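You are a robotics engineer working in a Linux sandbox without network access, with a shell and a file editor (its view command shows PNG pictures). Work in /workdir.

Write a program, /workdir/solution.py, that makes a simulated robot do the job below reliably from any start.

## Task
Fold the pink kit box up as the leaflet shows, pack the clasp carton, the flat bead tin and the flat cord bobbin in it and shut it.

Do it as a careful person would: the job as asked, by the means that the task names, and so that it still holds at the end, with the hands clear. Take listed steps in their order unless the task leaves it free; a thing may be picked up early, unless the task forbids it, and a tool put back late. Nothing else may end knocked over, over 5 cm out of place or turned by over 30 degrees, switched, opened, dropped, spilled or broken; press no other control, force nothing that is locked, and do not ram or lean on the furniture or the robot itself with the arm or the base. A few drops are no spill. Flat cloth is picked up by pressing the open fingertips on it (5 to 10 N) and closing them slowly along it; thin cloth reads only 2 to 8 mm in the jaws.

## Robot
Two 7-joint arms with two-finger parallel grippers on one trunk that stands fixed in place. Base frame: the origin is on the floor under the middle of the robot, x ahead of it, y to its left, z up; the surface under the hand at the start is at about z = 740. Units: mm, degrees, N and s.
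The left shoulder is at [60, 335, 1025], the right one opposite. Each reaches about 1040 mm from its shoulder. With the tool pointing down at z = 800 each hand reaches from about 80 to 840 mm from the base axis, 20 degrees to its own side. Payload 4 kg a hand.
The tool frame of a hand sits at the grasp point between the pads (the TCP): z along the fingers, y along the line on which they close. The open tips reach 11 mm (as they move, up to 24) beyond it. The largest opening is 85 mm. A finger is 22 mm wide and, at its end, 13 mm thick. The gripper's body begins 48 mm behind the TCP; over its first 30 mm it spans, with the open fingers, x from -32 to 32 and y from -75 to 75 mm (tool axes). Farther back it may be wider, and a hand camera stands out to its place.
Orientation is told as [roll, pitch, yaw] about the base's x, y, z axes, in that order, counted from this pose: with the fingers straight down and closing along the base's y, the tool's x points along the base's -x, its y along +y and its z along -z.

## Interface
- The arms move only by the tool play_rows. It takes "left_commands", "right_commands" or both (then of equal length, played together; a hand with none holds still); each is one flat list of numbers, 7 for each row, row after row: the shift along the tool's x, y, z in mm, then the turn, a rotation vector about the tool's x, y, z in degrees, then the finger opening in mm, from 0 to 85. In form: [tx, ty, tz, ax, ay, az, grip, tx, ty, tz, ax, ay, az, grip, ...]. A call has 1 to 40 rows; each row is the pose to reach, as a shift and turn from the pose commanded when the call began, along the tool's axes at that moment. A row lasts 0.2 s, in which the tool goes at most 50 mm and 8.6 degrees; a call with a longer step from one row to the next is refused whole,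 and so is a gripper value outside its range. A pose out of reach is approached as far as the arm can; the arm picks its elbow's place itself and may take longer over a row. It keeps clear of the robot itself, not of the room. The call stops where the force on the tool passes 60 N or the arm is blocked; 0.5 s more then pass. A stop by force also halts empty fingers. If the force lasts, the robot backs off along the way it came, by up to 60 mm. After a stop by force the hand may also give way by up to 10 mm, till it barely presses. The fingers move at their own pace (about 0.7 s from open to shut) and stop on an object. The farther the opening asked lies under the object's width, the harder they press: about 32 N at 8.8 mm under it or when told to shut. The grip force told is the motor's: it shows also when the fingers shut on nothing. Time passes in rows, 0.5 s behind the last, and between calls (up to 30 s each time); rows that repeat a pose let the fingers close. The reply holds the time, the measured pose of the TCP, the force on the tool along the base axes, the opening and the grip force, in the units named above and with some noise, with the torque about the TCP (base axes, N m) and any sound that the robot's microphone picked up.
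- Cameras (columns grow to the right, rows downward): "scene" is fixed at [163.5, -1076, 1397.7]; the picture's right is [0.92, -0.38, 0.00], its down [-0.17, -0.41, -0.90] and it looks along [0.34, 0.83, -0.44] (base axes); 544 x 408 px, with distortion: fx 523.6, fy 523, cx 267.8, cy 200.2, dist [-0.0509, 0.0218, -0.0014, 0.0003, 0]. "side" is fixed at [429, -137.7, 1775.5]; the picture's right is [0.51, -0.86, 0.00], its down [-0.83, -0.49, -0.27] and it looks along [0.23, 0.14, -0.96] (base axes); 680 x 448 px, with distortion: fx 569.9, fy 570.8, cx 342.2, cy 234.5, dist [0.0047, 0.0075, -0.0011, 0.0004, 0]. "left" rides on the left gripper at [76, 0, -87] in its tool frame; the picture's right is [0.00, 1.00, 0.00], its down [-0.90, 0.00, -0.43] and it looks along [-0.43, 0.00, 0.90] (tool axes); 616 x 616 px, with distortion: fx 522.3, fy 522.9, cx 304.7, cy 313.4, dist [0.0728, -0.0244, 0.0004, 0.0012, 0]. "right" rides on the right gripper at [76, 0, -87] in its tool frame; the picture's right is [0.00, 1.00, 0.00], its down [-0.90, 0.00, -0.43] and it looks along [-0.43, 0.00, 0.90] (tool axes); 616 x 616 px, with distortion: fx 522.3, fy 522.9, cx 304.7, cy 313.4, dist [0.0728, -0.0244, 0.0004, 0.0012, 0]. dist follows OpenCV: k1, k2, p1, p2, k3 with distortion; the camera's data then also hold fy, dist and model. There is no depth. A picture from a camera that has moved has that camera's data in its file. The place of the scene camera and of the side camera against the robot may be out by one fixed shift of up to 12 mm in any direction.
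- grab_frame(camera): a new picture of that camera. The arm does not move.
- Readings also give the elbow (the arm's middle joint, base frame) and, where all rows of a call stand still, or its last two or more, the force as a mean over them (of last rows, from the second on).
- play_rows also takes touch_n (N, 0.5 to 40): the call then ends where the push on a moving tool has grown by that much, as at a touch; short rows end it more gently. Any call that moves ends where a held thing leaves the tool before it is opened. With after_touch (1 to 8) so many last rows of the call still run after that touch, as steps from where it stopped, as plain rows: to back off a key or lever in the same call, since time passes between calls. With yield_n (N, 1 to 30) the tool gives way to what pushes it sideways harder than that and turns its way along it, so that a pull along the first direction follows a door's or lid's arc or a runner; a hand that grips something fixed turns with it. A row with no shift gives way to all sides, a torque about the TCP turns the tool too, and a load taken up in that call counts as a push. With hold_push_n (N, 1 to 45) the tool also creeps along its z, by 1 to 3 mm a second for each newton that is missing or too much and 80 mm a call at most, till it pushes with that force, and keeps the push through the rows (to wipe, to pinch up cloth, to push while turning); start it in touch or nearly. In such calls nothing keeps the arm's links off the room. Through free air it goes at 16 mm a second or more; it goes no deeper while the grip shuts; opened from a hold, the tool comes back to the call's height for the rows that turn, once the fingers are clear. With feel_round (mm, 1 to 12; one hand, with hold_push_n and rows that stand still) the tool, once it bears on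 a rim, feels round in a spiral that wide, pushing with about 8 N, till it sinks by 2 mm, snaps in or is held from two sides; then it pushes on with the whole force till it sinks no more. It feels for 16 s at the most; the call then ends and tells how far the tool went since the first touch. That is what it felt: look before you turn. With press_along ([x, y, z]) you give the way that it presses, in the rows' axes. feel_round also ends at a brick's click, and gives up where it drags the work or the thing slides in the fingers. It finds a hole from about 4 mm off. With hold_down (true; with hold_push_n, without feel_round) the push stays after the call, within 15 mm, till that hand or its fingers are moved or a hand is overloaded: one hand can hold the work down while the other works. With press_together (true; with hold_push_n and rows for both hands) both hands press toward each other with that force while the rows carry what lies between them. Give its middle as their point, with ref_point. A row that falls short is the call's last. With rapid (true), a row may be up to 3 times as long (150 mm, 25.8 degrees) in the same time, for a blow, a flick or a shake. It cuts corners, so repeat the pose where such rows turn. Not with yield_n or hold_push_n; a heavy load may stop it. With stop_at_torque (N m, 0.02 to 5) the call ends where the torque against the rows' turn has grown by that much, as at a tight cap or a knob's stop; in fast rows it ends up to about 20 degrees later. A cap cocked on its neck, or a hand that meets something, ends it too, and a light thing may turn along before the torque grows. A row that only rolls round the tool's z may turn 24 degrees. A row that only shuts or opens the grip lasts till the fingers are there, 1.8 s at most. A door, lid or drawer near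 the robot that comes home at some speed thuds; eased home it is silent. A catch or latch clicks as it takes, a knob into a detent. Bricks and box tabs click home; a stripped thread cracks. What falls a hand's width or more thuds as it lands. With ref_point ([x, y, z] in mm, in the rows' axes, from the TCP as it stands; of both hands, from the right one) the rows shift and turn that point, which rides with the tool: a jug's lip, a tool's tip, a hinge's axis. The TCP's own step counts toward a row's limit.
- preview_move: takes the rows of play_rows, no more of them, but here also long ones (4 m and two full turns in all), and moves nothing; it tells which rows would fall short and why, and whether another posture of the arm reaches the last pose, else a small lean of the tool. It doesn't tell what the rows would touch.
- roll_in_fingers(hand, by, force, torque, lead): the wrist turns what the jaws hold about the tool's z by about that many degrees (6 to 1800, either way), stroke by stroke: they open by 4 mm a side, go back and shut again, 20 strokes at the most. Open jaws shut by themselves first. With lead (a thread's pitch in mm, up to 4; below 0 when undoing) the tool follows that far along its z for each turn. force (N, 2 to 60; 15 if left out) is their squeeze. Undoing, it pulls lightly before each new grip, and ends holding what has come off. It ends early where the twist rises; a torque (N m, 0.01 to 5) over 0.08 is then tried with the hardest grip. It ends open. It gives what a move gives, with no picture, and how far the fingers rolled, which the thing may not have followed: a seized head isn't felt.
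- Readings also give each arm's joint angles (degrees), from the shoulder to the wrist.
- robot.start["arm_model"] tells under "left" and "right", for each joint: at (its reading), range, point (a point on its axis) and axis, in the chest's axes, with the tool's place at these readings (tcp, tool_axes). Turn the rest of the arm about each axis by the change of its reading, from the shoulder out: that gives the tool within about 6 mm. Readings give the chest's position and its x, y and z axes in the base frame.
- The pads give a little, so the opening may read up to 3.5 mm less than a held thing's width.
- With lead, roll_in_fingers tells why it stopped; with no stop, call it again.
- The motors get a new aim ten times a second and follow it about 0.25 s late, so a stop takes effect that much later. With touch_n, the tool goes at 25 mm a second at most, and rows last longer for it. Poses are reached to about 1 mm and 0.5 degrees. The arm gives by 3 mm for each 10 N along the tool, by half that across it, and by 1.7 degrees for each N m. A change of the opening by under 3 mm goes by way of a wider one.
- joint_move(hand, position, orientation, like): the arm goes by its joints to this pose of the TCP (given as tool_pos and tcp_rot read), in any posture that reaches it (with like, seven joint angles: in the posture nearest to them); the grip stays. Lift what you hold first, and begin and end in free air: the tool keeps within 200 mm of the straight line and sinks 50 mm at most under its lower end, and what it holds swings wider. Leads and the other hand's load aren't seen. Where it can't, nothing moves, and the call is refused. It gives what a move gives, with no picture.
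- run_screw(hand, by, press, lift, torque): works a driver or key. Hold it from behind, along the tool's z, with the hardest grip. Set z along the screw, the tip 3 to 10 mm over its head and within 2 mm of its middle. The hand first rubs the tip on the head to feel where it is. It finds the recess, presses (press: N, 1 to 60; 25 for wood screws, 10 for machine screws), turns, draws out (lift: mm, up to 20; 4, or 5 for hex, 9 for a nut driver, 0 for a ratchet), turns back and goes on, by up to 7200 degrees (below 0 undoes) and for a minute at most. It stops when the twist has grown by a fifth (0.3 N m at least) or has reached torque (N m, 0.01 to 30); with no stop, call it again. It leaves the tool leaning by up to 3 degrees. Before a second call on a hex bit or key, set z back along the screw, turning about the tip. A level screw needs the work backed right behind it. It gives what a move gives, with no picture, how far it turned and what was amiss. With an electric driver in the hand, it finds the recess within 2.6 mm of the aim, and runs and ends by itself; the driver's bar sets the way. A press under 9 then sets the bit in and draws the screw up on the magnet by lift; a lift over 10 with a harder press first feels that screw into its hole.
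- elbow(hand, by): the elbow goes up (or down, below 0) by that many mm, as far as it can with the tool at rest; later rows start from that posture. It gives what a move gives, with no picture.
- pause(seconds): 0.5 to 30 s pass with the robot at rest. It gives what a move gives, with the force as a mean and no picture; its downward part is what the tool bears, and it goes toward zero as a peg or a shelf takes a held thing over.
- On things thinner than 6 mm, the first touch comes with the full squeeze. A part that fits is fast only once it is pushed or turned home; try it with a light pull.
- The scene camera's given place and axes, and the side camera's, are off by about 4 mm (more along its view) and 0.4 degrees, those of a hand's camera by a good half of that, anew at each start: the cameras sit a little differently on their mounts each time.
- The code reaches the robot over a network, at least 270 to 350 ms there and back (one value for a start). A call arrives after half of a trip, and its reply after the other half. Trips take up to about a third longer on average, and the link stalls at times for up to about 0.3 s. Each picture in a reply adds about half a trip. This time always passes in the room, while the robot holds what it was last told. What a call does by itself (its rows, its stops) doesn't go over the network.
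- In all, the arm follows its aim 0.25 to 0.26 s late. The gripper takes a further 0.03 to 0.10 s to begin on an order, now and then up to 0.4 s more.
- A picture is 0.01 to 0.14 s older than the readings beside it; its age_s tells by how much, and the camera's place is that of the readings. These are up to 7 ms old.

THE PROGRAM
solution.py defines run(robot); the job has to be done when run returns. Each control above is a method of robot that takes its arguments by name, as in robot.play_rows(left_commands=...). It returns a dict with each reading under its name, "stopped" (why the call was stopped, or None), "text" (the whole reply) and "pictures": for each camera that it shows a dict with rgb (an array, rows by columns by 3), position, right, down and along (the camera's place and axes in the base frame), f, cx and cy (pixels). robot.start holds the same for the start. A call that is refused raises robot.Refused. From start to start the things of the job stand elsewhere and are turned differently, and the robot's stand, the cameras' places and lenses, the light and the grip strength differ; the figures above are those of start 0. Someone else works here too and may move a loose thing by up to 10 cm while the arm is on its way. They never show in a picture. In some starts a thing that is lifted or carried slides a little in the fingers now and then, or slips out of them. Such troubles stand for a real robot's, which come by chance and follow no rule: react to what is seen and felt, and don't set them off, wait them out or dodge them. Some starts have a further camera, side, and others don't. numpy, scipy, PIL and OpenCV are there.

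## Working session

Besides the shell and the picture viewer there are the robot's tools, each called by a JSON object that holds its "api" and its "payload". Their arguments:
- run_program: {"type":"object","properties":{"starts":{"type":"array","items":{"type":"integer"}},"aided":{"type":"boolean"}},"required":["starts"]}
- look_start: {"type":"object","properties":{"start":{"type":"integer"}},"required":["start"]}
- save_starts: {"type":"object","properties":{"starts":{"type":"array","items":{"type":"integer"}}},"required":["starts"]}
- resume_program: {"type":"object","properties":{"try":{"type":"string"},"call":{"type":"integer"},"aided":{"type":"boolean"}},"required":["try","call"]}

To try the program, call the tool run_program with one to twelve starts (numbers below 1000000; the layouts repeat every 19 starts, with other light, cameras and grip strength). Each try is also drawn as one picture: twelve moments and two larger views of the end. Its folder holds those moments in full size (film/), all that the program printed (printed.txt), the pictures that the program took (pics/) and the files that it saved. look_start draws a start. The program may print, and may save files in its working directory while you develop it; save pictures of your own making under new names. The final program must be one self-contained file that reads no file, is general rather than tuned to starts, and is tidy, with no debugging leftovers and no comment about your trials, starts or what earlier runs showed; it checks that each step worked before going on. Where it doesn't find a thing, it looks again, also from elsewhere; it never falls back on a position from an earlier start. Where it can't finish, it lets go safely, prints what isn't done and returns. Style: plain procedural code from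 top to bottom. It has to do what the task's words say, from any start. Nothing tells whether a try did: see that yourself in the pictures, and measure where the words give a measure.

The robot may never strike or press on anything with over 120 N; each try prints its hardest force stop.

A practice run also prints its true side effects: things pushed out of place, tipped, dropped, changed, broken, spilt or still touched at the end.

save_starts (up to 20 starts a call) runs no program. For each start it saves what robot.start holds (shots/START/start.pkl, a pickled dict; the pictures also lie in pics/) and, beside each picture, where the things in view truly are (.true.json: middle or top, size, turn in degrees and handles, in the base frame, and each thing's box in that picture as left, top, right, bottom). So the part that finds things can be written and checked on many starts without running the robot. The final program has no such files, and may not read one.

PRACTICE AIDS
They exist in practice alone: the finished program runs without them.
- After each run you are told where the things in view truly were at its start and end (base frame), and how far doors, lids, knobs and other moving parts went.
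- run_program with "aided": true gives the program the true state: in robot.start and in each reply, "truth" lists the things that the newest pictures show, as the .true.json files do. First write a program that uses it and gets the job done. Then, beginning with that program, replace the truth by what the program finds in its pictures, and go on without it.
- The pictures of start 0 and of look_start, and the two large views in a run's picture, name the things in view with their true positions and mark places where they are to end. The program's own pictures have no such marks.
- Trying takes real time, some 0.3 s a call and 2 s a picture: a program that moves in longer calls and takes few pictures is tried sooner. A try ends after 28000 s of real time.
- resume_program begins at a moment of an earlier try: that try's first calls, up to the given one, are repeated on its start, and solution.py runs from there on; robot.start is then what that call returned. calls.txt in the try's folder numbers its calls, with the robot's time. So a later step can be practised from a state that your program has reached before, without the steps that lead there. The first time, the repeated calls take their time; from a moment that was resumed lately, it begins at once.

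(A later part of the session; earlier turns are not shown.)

```bash
cd /workdir && cat src/1_motion.py src/2_vision.py
```

```text
"""Folds the pink kit box, packs the three things in it and shuts it.

Hand poses are given in the frame of the box: u runs from its middle towards the side of the hand
that is meant, v towards the lid and w up from the table. So one path serves either hand.
"""
import re

import cv2
import numpy as np
from scipy.spatial.transform import Rotation

HANDS = ('left', 'right')
OTHER = {'left': 'right', 'right': 'left'}
SIDE = {'left': -1, 'right': 1}
DOWN = np.diag([-1.0, 1.0, -1.0])
SHOULDER = np.array([60.0, 335.0, 1025.0])
TABLE = 740.0
TRIES = 4

CARTON, TIN, BOBBIN = 'clasp carton', 'flat bead tin', 'flat cord bobbin'
WIDTH = {CARTON: 56, TIN: 50, BOBBIN: 50}
CARTON_BREADTH = 38
COLOUR = {CARTON: 'blue', TIN: 'yellow', BOBBIN: 'white'}

S = {}


class Blocked(Exception):
    """A move did not go as planned; the step can be tried again."""


class Unfinished(Exception):
    """The job cannot be carried on."""


# ---------------------------------------------------------------- moving the hands

def sin(angle):
    return np.sin(np.radians(angle))


def cos(angle):
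    return np.cos(np.radians(angle))


def turn(vector):
    return Rotation.from_rotvec(np.asarray(vector, float), degrees=True).as_matrix()


def tip_length(grip):
    """How far the fingertips reach beyond the TCP at this opening."""
    return float(np.interp(grip, [0, 15, 30, 45, 60, 72, 85], [23.9, 24.2, 23.7, 22.1, 19.4, 16.2, 11.1]))


def P(u, v, w, lean_u=0, lean_v=0, cam=270, grip=0, rows=1):
    """The point between the fingertips, the lean of the hand, the side its camera is on (0 outward,
    90 towards the lid, 180 inward, 270 towards the robot), the opening and the fewest rows to get there."""
    return [u, v, w, lean_u, lean_v, cam, grip, rows]


def shifted(q, u=0, v=0, w=0):
    return P(q[0] + u, q[1] + v, q[2] + w, *q[3:7])


def ready(cam, grip=0):
    return P(230, -20, 200, 0, 0, cam, grip)


def to_base(hand, q):
    """Place and axes of the TCP for a pose."""
    s = SIDE[hand]
    axes = S['axes'] @ turn([-q[4], s * q[3], 0]) @ turn([0, 0, 270 + s * (q[5] - 90)]) @ DOWN
    return S['origin'] + S['axes'] @ [s * q[0], q[1], q[2]] - axes[:, 2] * tip_length(q[6]), axes


def from_base(hand, place, axes, grip, cam_near):
    s = SIDE[hand]
    local = S['axes'].T @ axes
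    up = -local[:, 2]
    flat = np.hypot(up[0], up[1])
    lean = up[:2] / max(flat, 1e-9) * np.degrees(np.arctan2(flat, up[2]))
    x = turn([lean[1], -lean[0], 0]) @ local[:, 0]
    cam = cam_near + (np.degrees(np.arctan2(x[1], s * x[0])) - cam_near + 180) % 360 - 180
    tip = S['axes'].T @ (place + axes[:, 2] * tip_length(grip) - S['origin'])
    return np.array([s * tip[0], tip[1], tip[2], s * lean[0], lean[1], cam, grip])


def in_reach(hand, q):
    place, axes = to_base(hand, q)
    return np.linalg.norm(place - 310 * axes[:, 2] - SHOULDER * [1, -SIDE[hand], 1]) < 722


def within_reach(hand, q):
    """The pose, leant towards the robot as far as the arm needs it."""
    q = list(q)
    while q[4] > -45 and not in_reach(hand, q):
        q[4] -= 3
    return q


def reading(hand, name):
    return S['reply'][hand + '_' + name]


def measured(hand):
    axes = Rotation.from_euler('xyz', reading(hand, 'tcp_rot'), degrees=True).as_matrix() @ DOWN
    return np.array(reading(hand, 'tool_pos'), float), axes


def where(hand):
    return from_base(hand, *measured(hand), reading(hand, 'grip_width'), S['pose', hand][5])


def force(hand):
    return S['axes'].T @ reading(hand, 'ft_force') * [SIDE[hand], 1, 1]


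def set_frame(centre, yaw):
    S.update(origin=np.array([centre[0], centre[1], TABLE]), yaw=yaw, axes=turn([0, 0, yaw]))
    for hand in HANDS:
        q = S['pose', hand]
        S['pose', hand] = from_base(hand, *S['aim', hand], q[6], q[5])


def in_frame(x, y, yaw=0):
    u, v, _ = S['axes'].T @ ([x, y, TABLE] - S['origin'])
    return np.array([u, v, (yaw - S['yaw'] + 180) % 360 - 180])


def expand(hand, path, step):
    """Cuts a path into rows; a plain number in it stands for so many rows at rest."""
    q = S['pose', hand]
    rows = []
    for point in path:
        if np.isscalar(point):
            rows += [q] * point
            continue
        goal = np.array(point[:7], float)
        count = int(point[7]) if len(point) > 7 else 1
        while True:
            part = [q + (goal - q) * i / count for i in range(count + 1)]
            places, axes = map(np.array, zip(*[to_base(hand, x) for x in part]))
            turns = Rotation.from_matrix(axes[1:] @ axes[:-1].transpose(0, 2, 1)).magnitude()
            excess = max(np.linalg.norm(np.diff(places, axis=0), axis=1).max() / step, np.degrees(turns.max()) / 8.4)
            if excess <= 1:
                break
            count = max(count + 1, int(count * excess))
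        grip = q[6]
        for x in part[1:-1]:
            # The gripper makes a detour over changes of under 3 mm.
            if abs(x[6] - grip) >= 3.5 and abs(x[6] - goal[6]) >= 3.5:
                grip = x[6]
            x[6] = grip
        rows += part[1:]
        q = goal
    return rows


def play(rows, options):
    commands = {}
    for hand in rows:
        start, start_axes = S['aim', hand]
        flat = []
        for q in rows[hand]:
            place, axes = to_base(hand, q)
            flat += [*(start_axes.T @ (place - start)), *Rotation.from_matrix(start_axes.T @ axes).as_rotvec(degrees=True), q[6]]
        commands[hand + '_commands'] = [round(float(x), 3) for x in flat]
    try:
        S['reply'] = S['robot'].play_rows(**commands, **options)
    except S['robot'].Refused as refusal:
        raise Blocked(f'a move was refused: {refusal}')
    note(S['reply'])
    S['clicks'] += S['reply']['text'].count('click')
    return S['reply']


def move(paths, step=45, **options):
    """Plays the paths of one or both hands. Returns False if a touch that was asked for ended them."""
    rows = {hand: expand(hand, path, step) for hand, path in paths.items()}
    count = max(len(x) for x in rows.values())
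    rows = {hand: x + [x[-1]] * (count - len(x)) for hand, x in rows.items()}
    for first in range(0, count, 40):
        reply = play({hand: x[first:first + 40] for hand, x in rows.items()}, options)
        row = re.search(r'stopped in row (\d+)', reply['text'])
        last = min(first + (int(row.group(1)) if row else 40), count) - 1
        for hand in rows:
            S['pose', hand] = rows[hand][last]
            S['aim', hand] = to_base(hand, rows[hand][last])
        if not reply['stopped'] and 'out of reach' not in reply['text']:
            continue
        # After a stop the robot counts from where the hands are, so a holding hand has to press anew.
        for hand in HANDS:
            q = S['pose', hand]
            S['aim', hand] = measured(hand)
            if hand != S['holder'] or hand in rows:
                S['pose', hand] = from_base(hand, *measured(hand), q[6], q[5])
        lost = 'left the tool' in reply['text']
        if lost and S['load']:
            raise Blocked('the thing slipped out of the fingers')
        if not lost and ('touch_n' not in options or 'out of reach' in reply['text']):
            raise Blocked(reply['stopped'] or 'a pose was out of reach')
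        if S['holder'] and S['holder'] not in rows:
            move({S['holder']: [2]})
        return lost and move({hand: x[last:] for hand, x in rows.items()}, step, **options)
    return True


def hold(hand, q, newton, pull=(0, 0), above=85, feel=False):
    """Presses the fingertips down on the card at a pose, so that it stays while the other hand works."""
    q = np.array(q, float)
    if feel:
        move({hand: [shifted(q, w=above), 1]})
        move({hand: [shifted(q, w=-4)]}, touch_n=5)
        q[2] = max(q[2], where(hand)[2])
    else:
        move({hand: [shifted(q, w=above), shifted(q, w=8), shifted(q, w=2), 1]})
    q[:3] += [0.05 * newton, -0.1 * newton, -0.33 * newton]
    for _ in range(4):
        move({hand: [q, 2]}, step=6)
        error = force(hand) - [-pull[0], -pull[1], newton]
        log('    hold', force(hand))
        if np.abs(error).max() < 2.5:
            break
        q[:3] += error / [2.2, 2.2, 3.0]
    S.update(holder=hand, held_at=measured(hand)[0])
    if force(hand)[2] < 0.6 * newton:
        raise Blocked('the holding hand found nothing to press on')


def follow_holder():
    """Shifts the frame by as much as the holding hand, and the card with it, has given way."""
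    now = measured(S['holder'])[0]
    set_frame(S['origin'] + now - S['held_at'], S['yaw'])
    S['held_at'] = now


def let_go(hand, height=95):
    S['holder'] = None
    q = S['pose', hand].copy()
    q[:3] = where(hand)[:3]
    move({hand: [[*q, 2], shifted(q, w=12), shifted(q, w=30), shifted(q, w=height)]})


def withdraw():
    """Sets down what is carried, eases the fingers open and backs the hands out along their own axes."""
    carrier = S['load']
    S.update(holder=None, load=None)
    for hand in HANDS:
        try:
            q = S['pose', hand]
            if hand == carrier and reading(hand, 'grip_width') > q[6] + 4:
                if q[2] > 75:
                    q = P(270, -10, q[2], 0, 0, *q[5:7])
                    move({hand: [q]}, step=30)
                move({hand: [shifted(q, w=2 - q[2])]}, touch_n=4)
            q = where(hand)
            if q[2] < 260:
                q[6] = np.clip(q[6] + 12, 0, 85)
                back = S['axes'].T @ measured(hand)[1][:, 2] * [-SIDE[hand], -1, -1]
                move({hand: [q, 3] + [within_reach(hand, shifted(q, *(back * far))) for far in (10, 30, 60, 100)]})
        except Blocked as trouble:
            print('While backing out:', trouble)



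# ---------------------------------------------------------------- pictures

def project(shot, points, lens=None):
    """Pixels of points in the base frame; lens corrects the camera's mount (shift in mm, turn in degrees)."""
    centre, axes = camera_pose(shot, lens)
    local = (points - centre) @ axes
    depth = np.maximum(local[..., 2], 1.0)
    x, y = np.clip(local[..., 0] / depth, -1, 1), np.clip(local[..., 1] / depth, -1, 1)
    k1, k2, p1, p2, k3 = shot['dist']
    r = x * x + y * y
    return np.stack([shot['f'] * (x * k + 2 * p1 * x * y + p2 * (r + 2 * x * x)) + shot['cx'],
                     shot['fy'] * (y * k + p1 * (r + 2 * y * y) + 2 * p2 * x * y) + shot['cy']], -1)


def camera_pose(shot, lens=None):
    lens = S['lens', shot['name']] if lens is None else lens
    return shot['position'] + shot['axes'] @ lens[:3], shot['axes'] @ turn(lens[3:])


def sample(image, pixels):
    flat = pixels.reshape(-1, 1, 2) if pixels.ndim < 3 else pixels
    return cv2.remap(image, flat.astype(np.float32), None, cv2.INTER_LINEAR).reshape(pixels.shape[:-1])


def ramp(value, low, high):
    return np.clip((value - low) / (high - low), 0, 1).astype(np.float32)


def digest(name, picture):
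    """Adds maps of the colours that matter to a hand camera's picture, judged against the colour of the table."""
    shot = dict(picture, name=name, position=np.array(picture['position'], float))
    left, _, right = np.linalg.svd(np.array([picture['right'], picture['down'], picture['along']], float).T)
    shot['axes'] = left @ right
    rgb = cv2.GaussianBlur(np.asarray(picture['rgb'], np.float32), (0, 0), 0.7) + 6
    rows, columns = np.indices(rgb.shape[:2])
    fingers = (rows > shot['cy'] + 0.115 * shot['fy']) & (np.abs(columns - shot['cx']) > 0.28 * shot['f'])
    red, blue, light = np.log(rgb[..., 0] / rgb[..., 1]), np.log(rgb[..., 2] / rgb[..., 1]), np.log(rgb.mean(2))
    if ('table colour', name) not in S:
        table = ~fingers & (light > np.percentile(light, 70) - 0.5)
        table &= red < np.percentile(red[table], 30)
        S['table colour', name] = [np.median(x[table]) for x in (red, blue, light)]
    red, blue, light = [x - level for x, level in zip((red, blue, light), S['table colour', name])]
    seen = shot['seen'] = (~fingers).astype(np.float32)
    shot['redness'] = rgb[..., 1] * (np.exp(red) - 1.1)
    shot['pink'] = seen * ramp(red, 0.17, 0.31) * ramp(blue, -0.25, -0.12)
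    shot['table'] = seen * ramp(np.hypot(red, blue), 0.1, 0.06) * (light > -0.8)
    shot['white'] = seen * ramp(np.hypot(red - 0.125, blue + 0.09), 0.1, 0.05) * (light > -0.7)
    shot['yellow'] = seen * ramp(blue, -0.3, -0.7)
    shot['blue'] = seen * ramp(blue - red, 0.3, 0.7) * (red < 0.1)
    return shot


def from_above(shot, colour, xs, ys, height):
    points = np.stack([*np.meshgrid(xs, ys, indexing='ij'), np.full((len(xs), len(ys)), TABLE + height)], -1)
    return sample(shot[colour], project(shot, points))


def free_depth(shots):
    """The x of the table's front edge and of the foot of the leaflet."""
    xs, ys = np.arange(150.0, 1100, 3), np.arange(-420.0, 421, 6)
    seen, table, pink, white = [sum(from_above(shot, c, xs, ys, 0) for shot in shots) for c in ('seen', 'table', 'pink', 'white')]
    front = xs[np.argmax(table.sum(1) > 0.4 * (seen - pink).sum(1) + 10)]
    middle = np.abs(ys) < 130
    paper = (white[:, middle].sum(1) > 0.4 * seen[:, middle].sum(1) + 3) & (xs > front + 300)
    return front, xs[np.argmax(paper)] if paper.any() else xs[-1]


# ---------------------------------------------------------------- the three things to pack

def pattern(name, yaw):
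    """Weights that pick out the top of a thing: its coloured band, less what lies inside and outside that band."""
    x, y = np.meshgrid(np.arange(-40.0, 41), np.arange(-40.0, 41), indexing='ij')
    if name == CARTON:
        beyond, band = np.maximum(np.abs(x * cos(yaw) + y * sin(yaw)) - 28, np.abs(y * cos(yaw) - x * sin(yaw)) - 19), 4.5
    else:
        beyond, band = np.hypot(x, y) - 25, 4 if name == TIN else 16.5
    zones = [np.clip(np.minimum(beyond - a, b - beyond) + 0.5, 0, 1) for a, b in ((-band, 0), (-band - 8, -band), (0, 5))]
    return sum(weight * zone / zone.sum() for weight, zone in zip((1, -0.4, -0.4 if name != BOBBIN else -1), zones)).astype(np.float32)


def spot(name, shots, near=None, reach=170, height=16):
    """[x, y, yaw] of a thing in the base frame, or None."""
    xs, ys = np.arange(200.0, 1000), np.arange(-620.0, 621)
    if near is not None:
        xs, ys = [np.arange(c - reach, c + reach) for c in near[:2]]
    best, found = 0.3, None
    for shot in shots:
        top = from_above(shot, COLOUR[name], xs, ys, height)
        if top.sum() < 200:
            continue
        for yaw in range(0, 180 if name == CARTON else 1, 6 if near is None else 3):
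            _, score, _, (j, i) = cv2.minMaxLoc(cv2.filter2D(top, -1, pattern(name, yaw), borderType=cv2.BORDER_CONSTANT))
            if score > best:
                best, found = score, np.array([xs[i], ys[j], yaw])
    S['score'] = best  #D
    return found


# ---------------------------------------------------------------- the box

def mirrored(half):
    return half + [(-u, v) for u, v in half[::-1]]


def list_panels():
    """name: (parent, a point of its crease, the way it points from there, outline), all in the flat blank."""
    panels = {'base': (None, (0, 0), (0, 1), mirrored([(93, -54), (93, 54)])),
              'front': ('base', (0, -54), (0, -1), mirrored([(4, -113), (10, -119), (10, -122.3), (90, -122.3), (90, -54)])),
              'back': ('base', (0, 54), (0, 1), mirrored([(90, 54), (90, 123)])),
              'lid': ('back', (0, 123), (0, 1), mirrored([(82, 123), (82, 228)])),
              'tuck': ('lid', (0, 228), (0, 1), mirrored([(78, 228), (78, 268), (75, 279), (67, 287), (56, 290)]))}
    ear = [(90, 56), (136, 56), (139, 60), (139, 105), (116, 119), (90, 120.5)]
    tabs = [(235, 17), (237.5, 19), (237.5, 36), (235, 38), (235, 47.8), (169, 50.8)]
    for hand, s in SIDE.items():
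        for name, parent, crease, outline in (
                ('front ear', 'front', 90, [(u, -v) for u, v in ear]),
                ('back ear', 'back', 90, ear),
                ('outer wall', 'base', 93, [(93, -55), (162.5, -55), (162.5, 55), (93, 55)]),
                ('wall top', hand + ' outer wall', 162.5, [(162.5, -51), (169, -51), (169, 51), (162.5, 51)]),
                ('inner wall', hand + ' wall top', 169, [(u, -v) for u, v in tabs[::-1]] + tabs),
                ('wing', 'lid', 82, [(82, 124.5), (104, 131.8), (120, 143), (132, 155), (142, 169), (142, 199), (82, 221.5)])):
            panels[hand + ' ' + name] = (parent, (s * crease, 0), (s, 0), [(s * u, v) for u, v in outline])
    return panels


PANELS = list_panels()
CREASES = list(PANELS)[1:]


def panel_at(points):
    """Number (from 1) of the panel at these points of the flat blank, 0 beside it."""
    cells = np.clip(np.rint((points[..., :2] + 300) * 4), 0, 2399).astype(int)
    return S['sheet'][cells[..., 1], cells[..., 0]]


def draw_blank():
    """Lays out points along the outlines of the panels and over their faces."""
    S['sheet'] = np.zeros((2400, 2400), np.uint8)
    rows = []
    for number, (_, _, _, outline) in enumerate(PANELS.values()):
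        corners = np.array(outline, np.float32)
        cv2.fillPoly(S['sheet'], [np.rint((corners + 300) * 4).astype(np.int32)], number + 1)
        sense = np.sign(cv2.contourArea(corners, True))
        for a, b in zip(corners, np.roll(corners, -1, 0)):
            length = np.linalg.norm(b - a)
            count = int(length / 6)
            rows += [[number, *(a + (b - a) * (i + 0.5) / count), *(sense * (b - a)[::-1] * [1, -1] / length)] for i in range(count)]
    rows = np.array(rows)
    S['outline'] = rows[:, 0].astype(int), rows[:, 1:3], rows[:, 3:], panel_at(rows[:, 1:3] + 0.6 * rows[:, 3:]) == 0
    grid = np.mgrid[-230:231:23, -115:290:22].reshape(2, -1).T
    grid = grid[panel_at(grid) > 0]
    S['faces'] = panel_at(grid) - 1, grid


def placings(box):
    """For each panel the 4 x 4 matrix that takes it from the flat blank to the base frame."""
    out = {}
    for name, (parent, (u, v), (du, dv), _) in PANELS.items():
        matrix = np.eye(4)
        if parent:
            matrix[:3, :3] = turn([dv * box[name], -du * box[name], 0])
            matrix[:3, 3] = [u, v, 1.5] - matrix[:3, :3] @ [u, v, 1.5]
            matrix = out[parent] @ matrix
        else:
            matrix[:3, :3], matrix[:3, 3] = turn([0, 0, box['yaw']]), [box['x'], box['y'], TABLE]
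        out[name] = matrix
    return np.array(list(out.values()))


def place(matrices, panels, points):
    return np.einsum('nij,nj->ni', matrices[panels, :3, :3], points) + matrices[panels, :3, 3]


def first_hit(matrices, centre, targets):
    """How far along the rays from centre to the targets (1 at the target) the nearest card lies."""
    eye = np.einsum('pji,pj->pi', matrices[:, :3, :3], centre - matrices[:, :3, 3])
    rays = (targets - centre) @ matrices[:, :3, :3]
    along = (3.0 * (eye[:, 2] > 1.5) - eye[:, 2])[:, None] / (rays[..., 2] + 1e-9)
    hit = panel_at(eye[:, None] + rays * along[..., None]) == np.arange(1, len(matrices) + 1)[:, None]
    return np.where(hit & (along > 0), along, np.inf).min(0)


def match_edges(shot, box, span):
    """Seeks the borders of pink that the box would show, up to span pixels from where they are expected."""
    panels, flat, outward, cut = S['outline']
    matrices, centre = placings(box), camera_pose(shot)[0]
    above = np.einsum('pi,pi->p', matrices[:, :3, 2], centre - matrices[:, :3, 3])[panels] > 1.5
    local = np.column_stack([flat, 3.0 * above])
    points = place(matrices, panels, local)
    out = np.einsum('nij,nj->ni', matrices[panels, :3, :2], outward)
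    across = matrices[panels, :3, 2] * np.where(above, -3.0, 3.0)[:, None]
    pixels, inner, ahead, behind = project(shot, np.array([points, points - 4 * out, points + 2 * np.cross(out, across), points + across]))
    normal = (ahead - pixels)[:, ::-1] * [1, -1]
    length = np.linalg.norm(normal, axis=1) + 1e-9
    normal /= length[:, None]
    width = np.sum((pixels - inner) * normal, 1)
    normal *= np.sign(width)[:, None]
    sideways = np.cross(points - centre, np.cross(out, across))
    sideways *= (np.sign(np.sum(sideways * out, 1)) / (np.linalg.norm(sideways, axis=1) + 1e-9))[:, None]
    front, beside = first_hit(matrices, centre, np.vstack([points - 1.5 * sideways, points + 2 * sideways])).reshape(2, -1)
    rim = cut & (np.sum((behind - pixels) * normal, 1) > 2) & (beside > 1)
    use = (np.abs(width) > 1) & (length > 2) & (np.abs(front - 1) < 0.03) & (rim | np.isinf(beside))
    use &= (sample(shot['seen'], pixels + 5 * normal) > 0.99) & (sample(shot['seen'], pixels - 5 * normal) > 0.99)
    if not use.any():
        return panels[use], local[use], pixels[use], normal[use], np.zeros(0)
    steps = np.arange(-span - 2, span + 2.1, 0.5)
    lines = pixels[use, None] + steps[:, None] * normal[use, None]
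    pink, redness = sample(shot['pink'], lines), sample(shot['redness'], lines)
    fall = redness[:, 2:-6] - redness[:, 6:-2]
    good = (pink[:, :-8] > 0.6) & (np.minimum(pink[:, 6:-2], pink[:, 8:]) < 0.5) & (fall > 3) & (sample(shot['seen'], lines)[:, 8:] > 0.99)
    merit = good * fall / (1 + (steps[4:-4] / span) ** 2 * 2)
    offset = np.where(good.any(1), steps[4:-4][merit.argmax(1)], np.nan)
    return panels[use], local[use], pixels[use] + np.nan_to_num(offset)[:, None] * normal[use], normal[use], offset


def agreement(shots, box, span):
    """Scores how well the pictures show this box: points for borders found, minus points for borders missed."""
    offsets = np.concatenate([match_edges(shot, box, span)[4] for shot in shots])
    return np.nan_to_num(1 - np.abs(offsets) / span, nan=-0.7)


def fit_box(shots, box, creases, spans, lenses=False):
    """Moves the box, these creases and, if asked, the cameras' mounts till its borders lie on those in the pictures."""
    names = ['x', 'y', 'yaw', *creases]
    for span in spans:
        matches = [match_edges(shot, box, span) for shot in shots]
        matches = [[part[~np.isnan(match[4])] for part in match] for match in matches]
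        start = np.array([box[name] for name in names] + [x for hand in HANDS if lenses for x in S['lens', hand]])
        prior = np.where(np.arange(len(start)) < len(names), start, 0)
        slack = np.array([30, 30, 10] + [2] * len(creases) + [1.5, 1.5, 1.5, 0.15, 0.15, 0.15] * 2 * lenses)

        def misses(values):
            matrices = placings({**box, **dict(zip(names, values))})
            mounts = dict(zip(HANDS, values[len(names):].reshape(-1, 6)))
            return np.concatenate([np.sum((project(shot, place(matrices, panels, local), mounts.get(shot['name'])) - pixels) * normal, 1)
                                   for shot, (panels, local, pixels, normal, _) in zip(shots, matches)])

        values = start.copy()
        slopes = np.array([misses(values + step) - misses(values - step) for step in 0.05 * np.eye(len(values))]).T / 0.1
        for _ in range(4):
            miss = misses(values)
            weighted = slopes.T / (1 + (miss / (0.25 * span)) ** 2)
            values -= np.linalg.solve(weighted @ slopes + np.diag(slack ** -2.0), weighted @ miss + (values - prior) / slack ** 2)
        box = {**box, **dict(zip(names, values))}
        for hand, lens in zip(HANDS, values[len(names):].reshape(-1, 6)):
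            S['lens', hand] = lens
    return box


def seek_box(shots, box, reach, swing):
    """Shifts and turns the box as a whole to where its faces cover the most pink."""
    panels, grid = S['faces']
    points = place(placings({**box, 'x': 0, 'y': 0, 'yaw': 0}), panels, np.column_stack([grid, np.full(len(grid), 1.5)]))
    for step, angle in ((24, 8), (8, 2.5)):
        shifts = np.mgrid[-reach:reach + 1:step, -reach:reach + 1:step, 0:1].reshape(3, -1).T + [box['x'], box['y'], 0]
        soft = [[cv2.GaussianBlur(shot[c], (0, 0), step / 3) for shot in shots] for c in ('pink', 'seen')]
        best = -np.inf, box
        for yaw in box['yaw'] + np.arange(-swing, swing + 1, angle):
            pixels = [project(shot, shifts[:, None] + points @ turn([0, 0, yaw]).T) for shot in shots]
            pink, seen = [sum(sample(image, p) for image, p in zip(images, pixels)) for images in soft]
            score = ((pink - 0.4 * seen) / np.maximum(seen, 1)).sum(1)
            if score.max() > best[0]:
                best = score.max(), {**box, 'x': shifts[score.argmax(), 0], 'y': shifts[score.argmax(), 1], 'yaw': yaw}
        box, reach, swing = best[1], step, angle
    return box


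def judge_box(shots, box, touched):
    """The box as the pictures show it, or None; touched names the creases that may have changed much."""
    for attempt in range(3):
        box = fit_box(shots, box, [], (12, 6))
        for name in touched:
            options = [{name: angle} for angle in (range(-15, 88, 3) if name in ('front', 'back') else range(-15, 115, 5))]
            if 'wall top' in name:
                names = [name.replace('wall top', part) for part in ('outer wall', 'wall top', 'inner wall')]
                options = [dict(zip(names, (outer, *curl))) for outer in range(40, 91, 5) for curl in ((0, 17), (20, 40), (48, 45), (48, 62), (25, 80))]
                options.append(dict(zip(names, (90, 88, 92))))
            if name == 'lid':
                options = [{'lid': lid, 'tuck': tuck} for lid in range(1, 97, 5) for tuck in (10, 50, 90)]
            box = max([box] + [{**box, **option} for option in options], key=lambda b: agreement(shots, b, 6).sum())
        box = fit_box(shots, box, [name for name in CREASES if name not in S['fast']], (10, 6, 4, 3))
        box.update({name: min(box[name], most) for name, most in (('front', 92), ('back', 92), ('lid', 97))})
        score = agreement(shots, box, 4)
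        S['score'] = score  #D
        if len(score) > 60 and score.mean() > 0.5:
            return box
        box = seek_box(shots, box, 120, 40)
    return None
```

```bash
cd /workdir && cat src/3_look.py src/4_fold.py
```

```text
# ---------------------------------------------------------------- looking

SURVEY = [P(230, -100, 320, 0, 14, 270, 85), P(140, 0, 380, 0, 0, 270, 85), P(280, 70, 380, 0, 0, 270, 85)]
FROM_FRONT = P(140, -50, 270, 0, 0, 270, 85)
FROM_ABOVE = P(170, 0, 270, 0, 0, 0, 85)
FROM_ASIDE = P(230, 0, 220, 45, 0, 180, 85)
FROM_CORNER = P(190, -12, 295, 9, -17, 0, 85)
FROM_LOW = P(250, 0, 150, 72, 0, 180, 85)
INTO_BOX = P(0, -45, 205, 0, 0, 270, 85)
OUT_OF_THE_WAY = P(240, -20, 260, 0, 0, 270, 85)


def photograph(hand):
    shot = digest(hand, S['robot'].grab_frame(camera=hand)['pictures'][hand])
    shot_taken(hand)  #D
    return shot


def unwind(hand):
    """Turning the hand round near the shoulder winds the arm up by and by; this brings its posture back."""
    joints = reading(hand, 'joint angles')
    if abs(joints[0]) < 70 and -110 < joints[2] < 20:
        return
    q = P(220, 0, 340, 0, 0, 135, 85)
    move({hand: [q]})
    place, axes = to_base(hand, q)
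    try:
        S['reply'] = S['robot'].joint_move(hand=hand, position=place.tolist(), like=[0, 30, -45, 65, 20, 95, 0],
                                           orientation=Rotation.from_matrix(axes @ DOWN).as_euler('xyz', degrees=True).tolist())
        note(S['reply'])
        joints_log('unwound')  #D
    except S['robot'].Refused as refusal:
        print('The arm keeps its posture:', refusal)
    S['aim', hand] = measured(hand)


def go_up_to(q, hands):
    """Lifts the hands clear, the outer one first, each to its own side, and takes them to a pose."""
    paths = {}
    for hand in sorted(hands, key=lambda hand: -S['pose', hand][0]):
        now = S['pose', hand].copy()
        across = now[0] < min(100, q[0] - 50)
        if now[2] < 200 or across:
            now[2], now[3:5] = max(now[2], 200), now[3:5] / 2
            move({hand: [within_reach(hand, now)] + [P(170, -30, 240, 0, 0, *now[5:7])] * int(across)})
        paths[hand] = [q, 2]
        if abs(now[5] - q[5]) > 100:
            # The cameras swing round, so the hands keep well apart.
            halfway = (S['pose', hand] + q[:7]) / 2
            paths[hand].insert(0, [max(halfway[0], 210), *halfway[1:]])
    move(paths)


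def view(q, hands=HANDS):
    """Takes the hands to a viewpoint, or as near to it as they get, and returns their pictures."""
    if not attempt(go_up_to, q, hands):
        for hand in hands:
            attempt(unwind, hand)
            attempt(go_up_to, q, [hand])
    for hand in hands:
        # The pose that the robot counts from is known only by adding up moves: pull it towards the readings.
        (place, axes), (real, real_axes) = S['aim', hand], measured(hand)
        S['aim', hand] = (place + real) / 2, turn(Rotation.from_matrix(real_axes @ axes.T).as_rotvec(degrees=True) / 2) @ axes
    joints_log()  #D
    return [photograph(hand) for hand in hands]


def survey():
    return [shot for q in SURVEY for shot in view(q)]


def look(touched=()):
    """Finds where the box stands and how its creases are bent, from further viewpoints if need be."""
    shots = view(FROM_LOW) if 'lid' in touched else []
    shots += view(FROM_ABOVE)
    for q in (FROM_FRONT, FROM_CORNER, SURVEY[1]):
        shots += view(q)
        box = judge_box(shots, S['box'], touched)
        box = compare(box, touched)  #D
        if box:
            S['box'] = box
            set_frame([box['x'], box['y']], box['yaw'])
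            attempt(go_up_to, OUT_OF_THE_WAY, HANDS)
            for hand in HANDS:
                attempt(unwind, hand)
            return
    raise Unfinished('the box could not be made out')


def attempt(step, *arguments):
    """Does a step; if it is blocked, backs out of it and returns False."""
    try:
        step(*arguments)
    except Blocked as trouble:
        print('Backing out:', trouble)
        st('BLOCKED')
        withdraw()
        return False
    return True


def achieve(creases, least, step, *arguments):
    """Does a step and looks, again and again, till these creases are bent by at least that angle."""
    for _ in range(TRIES):
        if min(S['box'][name] for name in creases) < least:
            attempt(step, *arguments)
            look(creases)
    if min(S['box'][name] for name in creases) < least:
        raise Unfinished(f"the {' and the '.join(creases)} would not stay folded")


# ---------------------------------------------------------------- folding

def lift_edge(hand, edge, newton, top, stride):
    for extra, depth in ((0, 0.8), (3, 0), (-2, -0.4)):
        low = -1.0
        move({hand: [edge(0, -5, height=low, rows=2), 2]})
        low += np.clip(force(hand)[2] / 2.2 - where(hand)[2] - depth, -3, 3)
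        st('  tip', hand)
        push, felt = -1.0, 0
        while felt < 3.5:
            push += 3
            if push > 12:
                raise Blocked('the edge of the card was not felt')
            move({hand: [edge(0, push, height=low, rows=2), 2]})
            felt = np.hypot(*force(hand)[:2])
            st('  feel %.1f' % push, hand)
        push += (newton + extra - felt) / 2.2
        move({hand: [edge(0, push, height=low, rows=2), 1]})
        st('  push %.1f' % push, hand)
        move({hand: [edge(a, push, height=low if a < 7 else -1) for a in range(stride, top + 1, stride)]})
        st('lift1', hand)
        if np.linalg.norm(force(hand)) > 2.5:
            return push
        move({hand: [edge(top, -12), edge(12, -9), edge(0, -7, height=5)]})
    raise Blocked('the edge of the card slid off the finger')


def front_edge(angle, push, drop=0, height=-1.0, rows=1):
    lean = np.interp(angle, [45, 100], [0, 35])
    r = 68.3 - push
    return P(42, -65 - r * cos(angle) - 1.5 * sin(angle), max(r * sin(angle) - drop, 0) + height, lean, 0, 270, rows=rows)


def on_front(angle, r=56):
    return P(50, -65 - r * cos(angle) - 1.5 * sin(angle), 6.1 + r * sin(angle) - 1.5 * cos(angle), 35, 0, 270)


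def raise_front(hand):
    other = OTHER[hand]
    move({hand: [ready(270), P(150, -130, 150), front_edge(0, -9, height=70), front_edge(0, -8, height=5)],
          other: [ready(90, 85), P(120, 60, 150, 0, 0, 90, 85)]})
    hold(other, P(12, 40, 3, 0, 4, 90, 85), 32, (0, -5))
    st('F held')
    if S['box']['front'] < 12:
        push = lift_edge(hand, front_edge, 15, 42, 3)
        follow_holder()
        move({hand: [front_edge(30, push - 3), front_edge(20, -8)]})
    move({hand: [front_edge(0, -8, height=1), 1, front_edge(11, 6, 12, 1, 3)] + [front_edge(a, 6, 12, 1) for a in range(14, 46, 3)]})
    st('F 45')
    move({hand: [front_edge(a, 3, 12, 1) for a in range(50, 91, 5)] + [on_front(a) for a in range(95, 157, 6)] + [20]})
    st('F pressed')
    move({hand: [on_front(a) for a in range(145, 60, -15)] + [P(150, -130, 120, 20)]})
    let_go(other, 150)


def wing_edge(angle, push, height=-1.0, rows=1):
    slant = np.degrees(np.arctan(0.376 * cos(angle)))
    r = 160 - push * 1.07
    return P(102 + 11 * sin(slant), 54 + 11 * cos(slant) + r * cos(angle), r * sin(angle) + height, 0, 0, 270 - slant, rows=rows)


def under_lid(angle, u=66):
    w = 1.5 + 195 * sin(angle) - 21 * cos(min(angle, 90)) + 8 * sin(max(angle - 90, 0))
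    return P(u, 54 + 195 * cos(angle) + 9 * sin(angle), max(11, w), 60, -6 * max(cos(angle), 0), 180)


def on_back(angle, r=58, u=0, lean=0):
    return P(u, 61.5 + r * cos(angle) + 1.5 * sin(angle), 1.5 + r * sin(angle) - 1.5 * cos(angle) + 11 * sin(lean), lean, 0, 180)


FLAP = P(172, 0, 3, 15, 0, 0, 80)


def lift_back(hand):
    other = OTHER[hand]
    move({hand: [ready(260), P(230, 200, 150, 0, 0, 260)], other: [ready(270, 85), P(20, -20, 160, 0, -10, 270, 85)]})
    hold(other, P(0, -12, 3, 0, -12, 270, 85), 28, (0, 3))
    st('held')
    if S['box']['back'] < 10:
        move({hand: [wing_edge(0, -7, 60), wing_edge(0, -7, 5)]})
        push = lift_edge(hand, wing_edge, 11, 46, 2)
        move({hand: [wing_edge(a, push) for a in (38, 30, 22)] + [wing_edge(16, -10), P(120, 256, 45, 20, -6, 200)]}, step=20)
    else:
        move({hand: [P(180, 256, 60, 30, -6, 200), under_lid(0, 160)]})
    move({hand: [under_lid(0, 110), 1, under_lid(0, 70), 1]}, step=20)
    st('under', hand)
    move({hand: [under_lid(a) for a in range(5, 101, 5)]})
    st('100', hand)
    move({hand: [under_lid(a) for a in range(96, 25, -10)] + [under_lid(26, 180), P(230, 180, 180, 40, 0, 180)]})
    let_go(other, 150)


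def crease_back(hand):
    other = OTHER[hand]
    move({hand: [ready(180), P(230, 180, 180, 40, 0, 180), under_lid(20, 180)], other: [ready(0, 80)]})
    hold(other, FLAP, 30)
    st('flap')
    slide = [on_back(128, 160, 40, 30), on_back(128, 120, 20, 10), on_back(128)]
    move({hand: [under_lid(a) for a in range(20, 131, 10)] + slide + [on_back(a) for a in range(135, 156, 4)] + [25]})
    st('pressed')
    move({hand: [on_back(140), on_back(125), on_back(120, 120, 20, 10), on_back(115, 160, 40, 30)]
          + [under_lid(a) for a in range(110, 60, -10)] + [under_lid(70, 130), P(220, 60, 200, 30, 0, 200)]})
    let_go(other)


def at_ear(end, a, b, w, lean, grip, rows=1):
    return P(90 + a, end * (57 - b + grip / 2), w, lean, 0, 180, grip, rows)


def fold_ear(hand, end):
    move({hand: [P(250, end * 80, 170, 45, 0, 180, 45), at_ear(end, 120, -34, 70, 50, 45), at_ear(end, 70, -34, 25, 58, 45), at_ear(end, 40, -34, 16, 58, 45)]})
    move({hand: [at_ear(end, 42, -4, 16, 58, 45, 4), at_ear(end, 38, 16, 16, 58, 45, 3), at_ear(end, 20, 28, 16, 58, 45, 3)]})
    st('ear 1', hand)
    move({hand: [at_ear(end, 45, 2, 24, 62, 45, 2), at_ear(end, 48, 2, 39, 74, 45), at_ear(end, 24, 24, 39, 74, 45, 3), at_ear(end, 5, 27, 39, 74, 45, 2), at_ear(end, -6, 27, 39, 74, 45, 2), at_ear(end, -8, 27, 39, 74, 30), 1, at_ear(end, -24, 24, 39, 74, 26, 3)]})
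    st('ear 3', hand)
    move({hand: [at_ear(end, -28, 11, 39, 74, 13, 4), 12]})
    st('ear 4', hand)
    move({hand: [at_ear(end, -22, 26, 39, 74, 29, 3), at_ear(end, 10, 27, 39, 74, 29, 3), at_ear(end, 100, 20, 60, 60, 45), 1]})
    st('ear done', hand)


def fold_ears(hand):
    other = OTHER[hand]
    move({hand: [ready(180, 45)], other: [ready(0, 80)]})
    hold(other, FLAP, 30)
    for end, name in ((-1, ' front ear'), (1, ' back ear')):
        if S['box'][hand + name] < 70:
            fold_ear(hand, end)
    let_go(other)


def flap_end(angle, push, height=-1.0, rows=1):
    r = 69.3 - push
    return P(176.7 + r * cos(angle), 0, r * sin(angle) + height, 0, 0, 0, rows=rows)


def under_flap(angle, r=None):
    r = r or np.interp(angle, [2, 20, 45, 70], [137, 125, 114, 108])
    return P(93 + r * cos(angle) + 1.5 * sin(angle) + 10, -5, 1.5 + r * sin(angle) - 1.5 * cos(angle) - 4.6 + 6 * (angle < 4), 25, 0, 0)


def inner_finger(u, w, lean, grip=0, rows=1):
    half = grip / 2 + 4
    return P(u + half * cos(lean), -5, w - half * sin(lean), lean, 0, 270, grip, rows)


def raise_side(hand):
    other = OTHER[hand]
    move({hand: [ready(0), P(260, -20, 130, 0, 0, 0), flap_end(0, -9, 70), flap_end(0, -7, 5)],
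          other: [ready(270, 60), P(100, -30, 180, 0, 0, 270, 60), P(0, -5, 150, 0, 0, 270, 60)]})
    hold(other, P(0, -5, 3, 0, 0, 270, 60), 25, (-3, 0))
    st('S held')
    if S['box'][hand + ' outer wall'] < 8:
        push = lift_edge(hand, flap_end, 9, 48, 3)
        move({hand: [flap_end(36, push - 2.5), flap_end(24, -8)]})
    move({hand: [P(252, -5, 7, 25, 0, 0), 1] + [under_flap(a) for a in range(2, 30, 2)]})
    st('S 30', hand)
    move({hand: [under_flap(a) for a in range(30, 99, 4)] + [12]})
    st('S 94', hand)
    move({hand: [under_flap(a) for a in range(86, 20, -10)] + [P(260, -10, 70, 20, 0, 0), P(260, -20, 170, 0, 0, 0)]})
    let_go(other, 150)
    move({other: [P(120, -40, 200, 0, 0, 270, 60)]})


def over_wall(angle, r, rows=1):
    top = np.clip(angle - 35, 0, 90)
    lean = np.interp(angle, [0, 90, 140], [20, 12, 0])
    out = 1.5 + 4 * abs(cos(angle + lean))
    u = 93 - 6.5 * sin(top) - r * sin(angle) + out * cos(angle)
    w = 71 + 6.5 * cos(top) + r * cos(angle) + out * sin(angle)
    grip = (np.interp(angle, [0, 90, 140], [160, 125, 95.5]) - u - 4) / cos(lean)
    return inner_finger(u, w, lean, min(grip, 60), rows)


def astride_wall(grip, w, rows=2):
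    return P(min(95.5 - grip / 2, 89.7), -5, w, 0, 0, 270, grip, rows)


def lock_side(hand):
    """Pinches the inner wall against the outer one and strokes it down till its tabs click into their slots."""
    S['clicks'] = 0
    for harder in range(7):
        move({hand: [astride_wall(20, 27), astride_wall(15, 26), astride_wall(max(3.5 - harder, 0), 26), 4]})
        st('pinch %.0f' % reading(hand, 'gripper_force'), hand)
        if reading(hand, 'grip_width') < 11.5:
            move({hand: [astride_wall(7, 26, 1), 3, astride_wall(7, 19), astride_wall(7, 12), 4]})
        st('lock %.0f' % reading(hand, 'gripper_force'), hand)
        if S['clicks']:
            S['clicked'].add(hand)
            break
    move({hand: [astride_wall(12, 22), astride_wall(24, 30)]})


def roll_sides(hands):
    """Rolls the inner walls over the ears and locks them; two hands keep the box in place between them."""
    if len(hands) == 1:
        hold_rim(OTHER[hands[0]])
    move(dict.fromkeys(hands, [ready(270, 60), inner_finger(215, 160, 20, 60), inner_finger(215, 95, 20, 60)]))
    st('R start')
    move(dict.fromkeys(hands, [inner_finger(180, 100, 20, 60), inner_finger(140, 116, 20, 60), inner_finger(101, 120, 20, 60), over_wall(0, 18)]), step=10)
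    st('R up')
    move(dict.fromkeys(hands, [over_wall(a, 17) for a in range(10, 81, 10)] + [1]))
    st('R 80')
    move(dict.fromkeys(hands, [over_wall(a, 17) for a in range(90, 131, 10)] + [3]))
    st('R 130')
    move(dict.fromkeys(hands, [over_wall(128, 26, 2), over_wall(132, 36, 2), over_wall(140, 46, 2), over_wall(150, 47, 2), over_wall(160, 47, 2), 1]))
    st('R 160')
    for hand in hands:
        lock_side(hand)
    if S['clicked'].issuperset(hands):
        move(dict.fromkeys(hands, [P(90, -5, 30, grip=28), 2, P(90, -10, 86, grip=28, rows=4), 2]))
        st('risen')
        move(dict.fromkeys(hands, [P(89, -10, 86), 3, P(89, -10, 73), P(88.5, -10, 62, rows=5), 3]))
        st('press top')
        move(dict.fromkeys(hands, [P(89, -10, 92, rows=4), 1, P(200, -40, 150, rows=5)]))
    else:
        move(dict.fromkeys(hands, [over_wall(a, 47) for a in range(150, 20, -15)] + [inner_finger(90, 150, 20, 60), ready(270, 60)]))
    if len(hands) == 1:
        let_go(OTHER[hands[0]], 60)


RIM = P(96.5, 0, 68.5, 21, 0, 0, 72)


def hold_rim(hand):
    move({hand: [ready(0, 72), P(200, -10, 160, 20, 0, 0, 72)]})
    hold(hand, RIM, 24, (-3, 0))
    st('rim', hand)


FLOOR = P(0, -24, 4.9, 0, -10, 270, 72)


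def hold_floor(hand):
    move({hand: [ready(270, 72), P(180, -70, 170, 0, -10, 270, 72), shifted(FLOOR, v=-26, w=150), shifted(FLOOR, v=-14, w=85)]})
    hold(hand, FLOOR, 25, above=40, feel=True)
    st('floor', hand)


def leave_floor(hand):
    let_go(hand, 30)
    move({hand: [shifted(FLOOR, v=-14, w=85), shifted(FLOOR, v=-26, w=150), P(220, -60, 170, 0, -10, 270, 72)]})


def at_wing(a, b, grip, rows=1):
    return P(82 + a, 65 - b + grip / 2, 122, 75, 0, 180, grip, rows)


def fold_wing(hand):
    move({hand: [ready(200, 45)], OTHER[hand]: [ready(270, 72)]})
    hold_floor(OTHER[hand])
    move({hand: [P(240, 0, 170, 40, 0, 200, 45), at_wing(110, -32, 45), at_wing(48, -32, 45)]})
    move({hand: [at_wing(48, 0, 45), at_wing(40, 24, 45), at_wing(22, 38, 45)]}, step=8)
    st('wing 1')
    move({hand: [at_wing(3, 38, 45), at_wing(-6, 37, 45), at_wing(-8, 37, 40), at_wing(-26, 30, 32)]}, step=8)
    st('wing 2')
    move({hand: [at_wing(-26, 20, 22, 2), at_wing(-26, 9.5, 10.5, 3), 8]})
    st('wing 3', hand)
    move({hand: [at_wing(-26, 30, 32, 3), at_wing(-10, 37, 40, 2), at_wing(25, 37, 40, 3), at_wing(110, 20, 45), P(240, 0, 190, 30, 0, 180, 45)]})
    leave_floor(OTHER[hand])


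def at_tuck(angle, grip, u=62, rows=1):
    return P(u, 69 - 36 * sin(angle), 174.5 + 36 * cos(angle), 90, 0, angle, grip, rows)


def crease_tuck(hand):
    hold_floor(OTHER[hand])
    move({hand: [P(240, 20, 230, 20, 0, 0, 60), P(220, 60, 220, 60, 0, 0, 60), at_tuck(0, 60, 170), at_tuck(0, 60), 1, at_tuck(0, 0, rows=4), 2]})
    st('tuck grip')
    move({hand: [at_tuck(a, 0) for a in range(5, 96, 5)] + [3]})
    st('tuck roll')
    move({hand: [at_tuck(a, 0) for a in range(90, 49, -8)] + [at_tuck(50, 25), 2, at_tuck(50, 25, 170), P(240, 30, 230, 20, 0, 20, 45)]})
    leave_floor(OTHER[hand])


def front_finger(v, w, lean=0, rows=1):
    return P(0, v + 29 * cos(lean), w - 29 * sin(lean), 0, lean, 0, 58, rows)


def on_tuck(lid, tuck, reach=42):
    """The front finger on the tuck flap, so far from its crease; the lid's angle counts from upright."""
    hinge = np.interp(lid, [-6, 15], [61, 58.5])
    v = hinge - 105 * sin(lid) - reach * sin(lid + tuck) + 1.5 * cos(lid + tuck)
    w = 70.3 + 105 * cos(lid) + reach * cos(lid + tuck) + 1.5 * sin(lid + tuck)
    return front_finger(v, w, np.interp(lid, [38, 57, 65], [0, -14, -20]))


def tuck_in(hand):
    """One finger bends the tuck flap and leads it in behind the front wall; the other pushes the lid after it."""
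    hold_rim(OTHER[hand])
    lid, tuck = S['box']['back'] + S['box']['lid'] - 90, S['box']['tuck']
    bent = min(lid + 3, 46)
    first = on_tuck(lid, tuck, 50)
    move({hand: [P(220, 20, 260, 0, 0, 0, 58), shifted(first, w=260 - first[2]), shifted(first, w=16), 1]})
    move({hand: [on_tuck(*x) for x in np.linspace([lid, tuck, 50], [bent, 105, 42], 9)] + [1]})
    st('tuck down')
    move({hand: [on_tuck(a, 106) for a in np.arange(bent, 48, 4)]})
    st('lid 46')
    for bend in (108, 114, 120):
        if force(OTHER[hand])[2] < 10:
            raise Blocked('the holding hand slid off the side wall')
        move({hand: [on_tuck(a, bend) for a in (49, 52, 54, 56, 58, 60, 62, 63)] + [2]})
        st('lid 63')
        if force(hand)[2] < 7 and force(hand)[1] > -4.5:
            break
        move({hand: [on_tuck(a, bend) for a in (58, 53, 48)]})
    else:
        raise Blocked('the tuck flap did not pass behind the front wall')
    move({hand: [front_finger(v, w, lean) for v, w, lean in ((-54, 74, -19), (-56, 73, -15), (-57, 73, -10))] + [1]})
    st('guide')
    move({hand: [front_finger(-58, 73, -5), front_finger(-60, 72), front_finger(-66, 70), front_finger(-70, 65, rows=3), 5]})
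    st('lid shut')
    move({hand: [front_finger(-70, w) for w in (75, 85, 105)] + [3]}, step=5)
    st('lid free', hand)
    let_go(OTHER[hand], 60)


def press_square(hand):
    """Presses the lid home and the front wall upright."""
    hold_rim(OTHER[hand])
    move({hand: [ready(0), P(0, -36, 160, cam=0), P(0, -36, 100, cam=0), P(0, -36, 61, cam=0, rows=8), 5]})
    st('press', hand)
    move({hand: [P(0, -36, 90, cam=0, rows=4), P(28, -82, 90, 0, -10, 0), 1, P(28, -82, 59, 0, -10, 0, rows=2), 1]})
    move({hand: [P(28, -60, 59, 0, -10, 0, rows=8), 4]})
    st('front')
    move({hand: [P(28, -80, 59, 0, -10, 0, rows=3), P(28, -80, 130, 0, -10, 0)]})
    st('front free', hand)
    let_go(OTHER[hand], 60)
```

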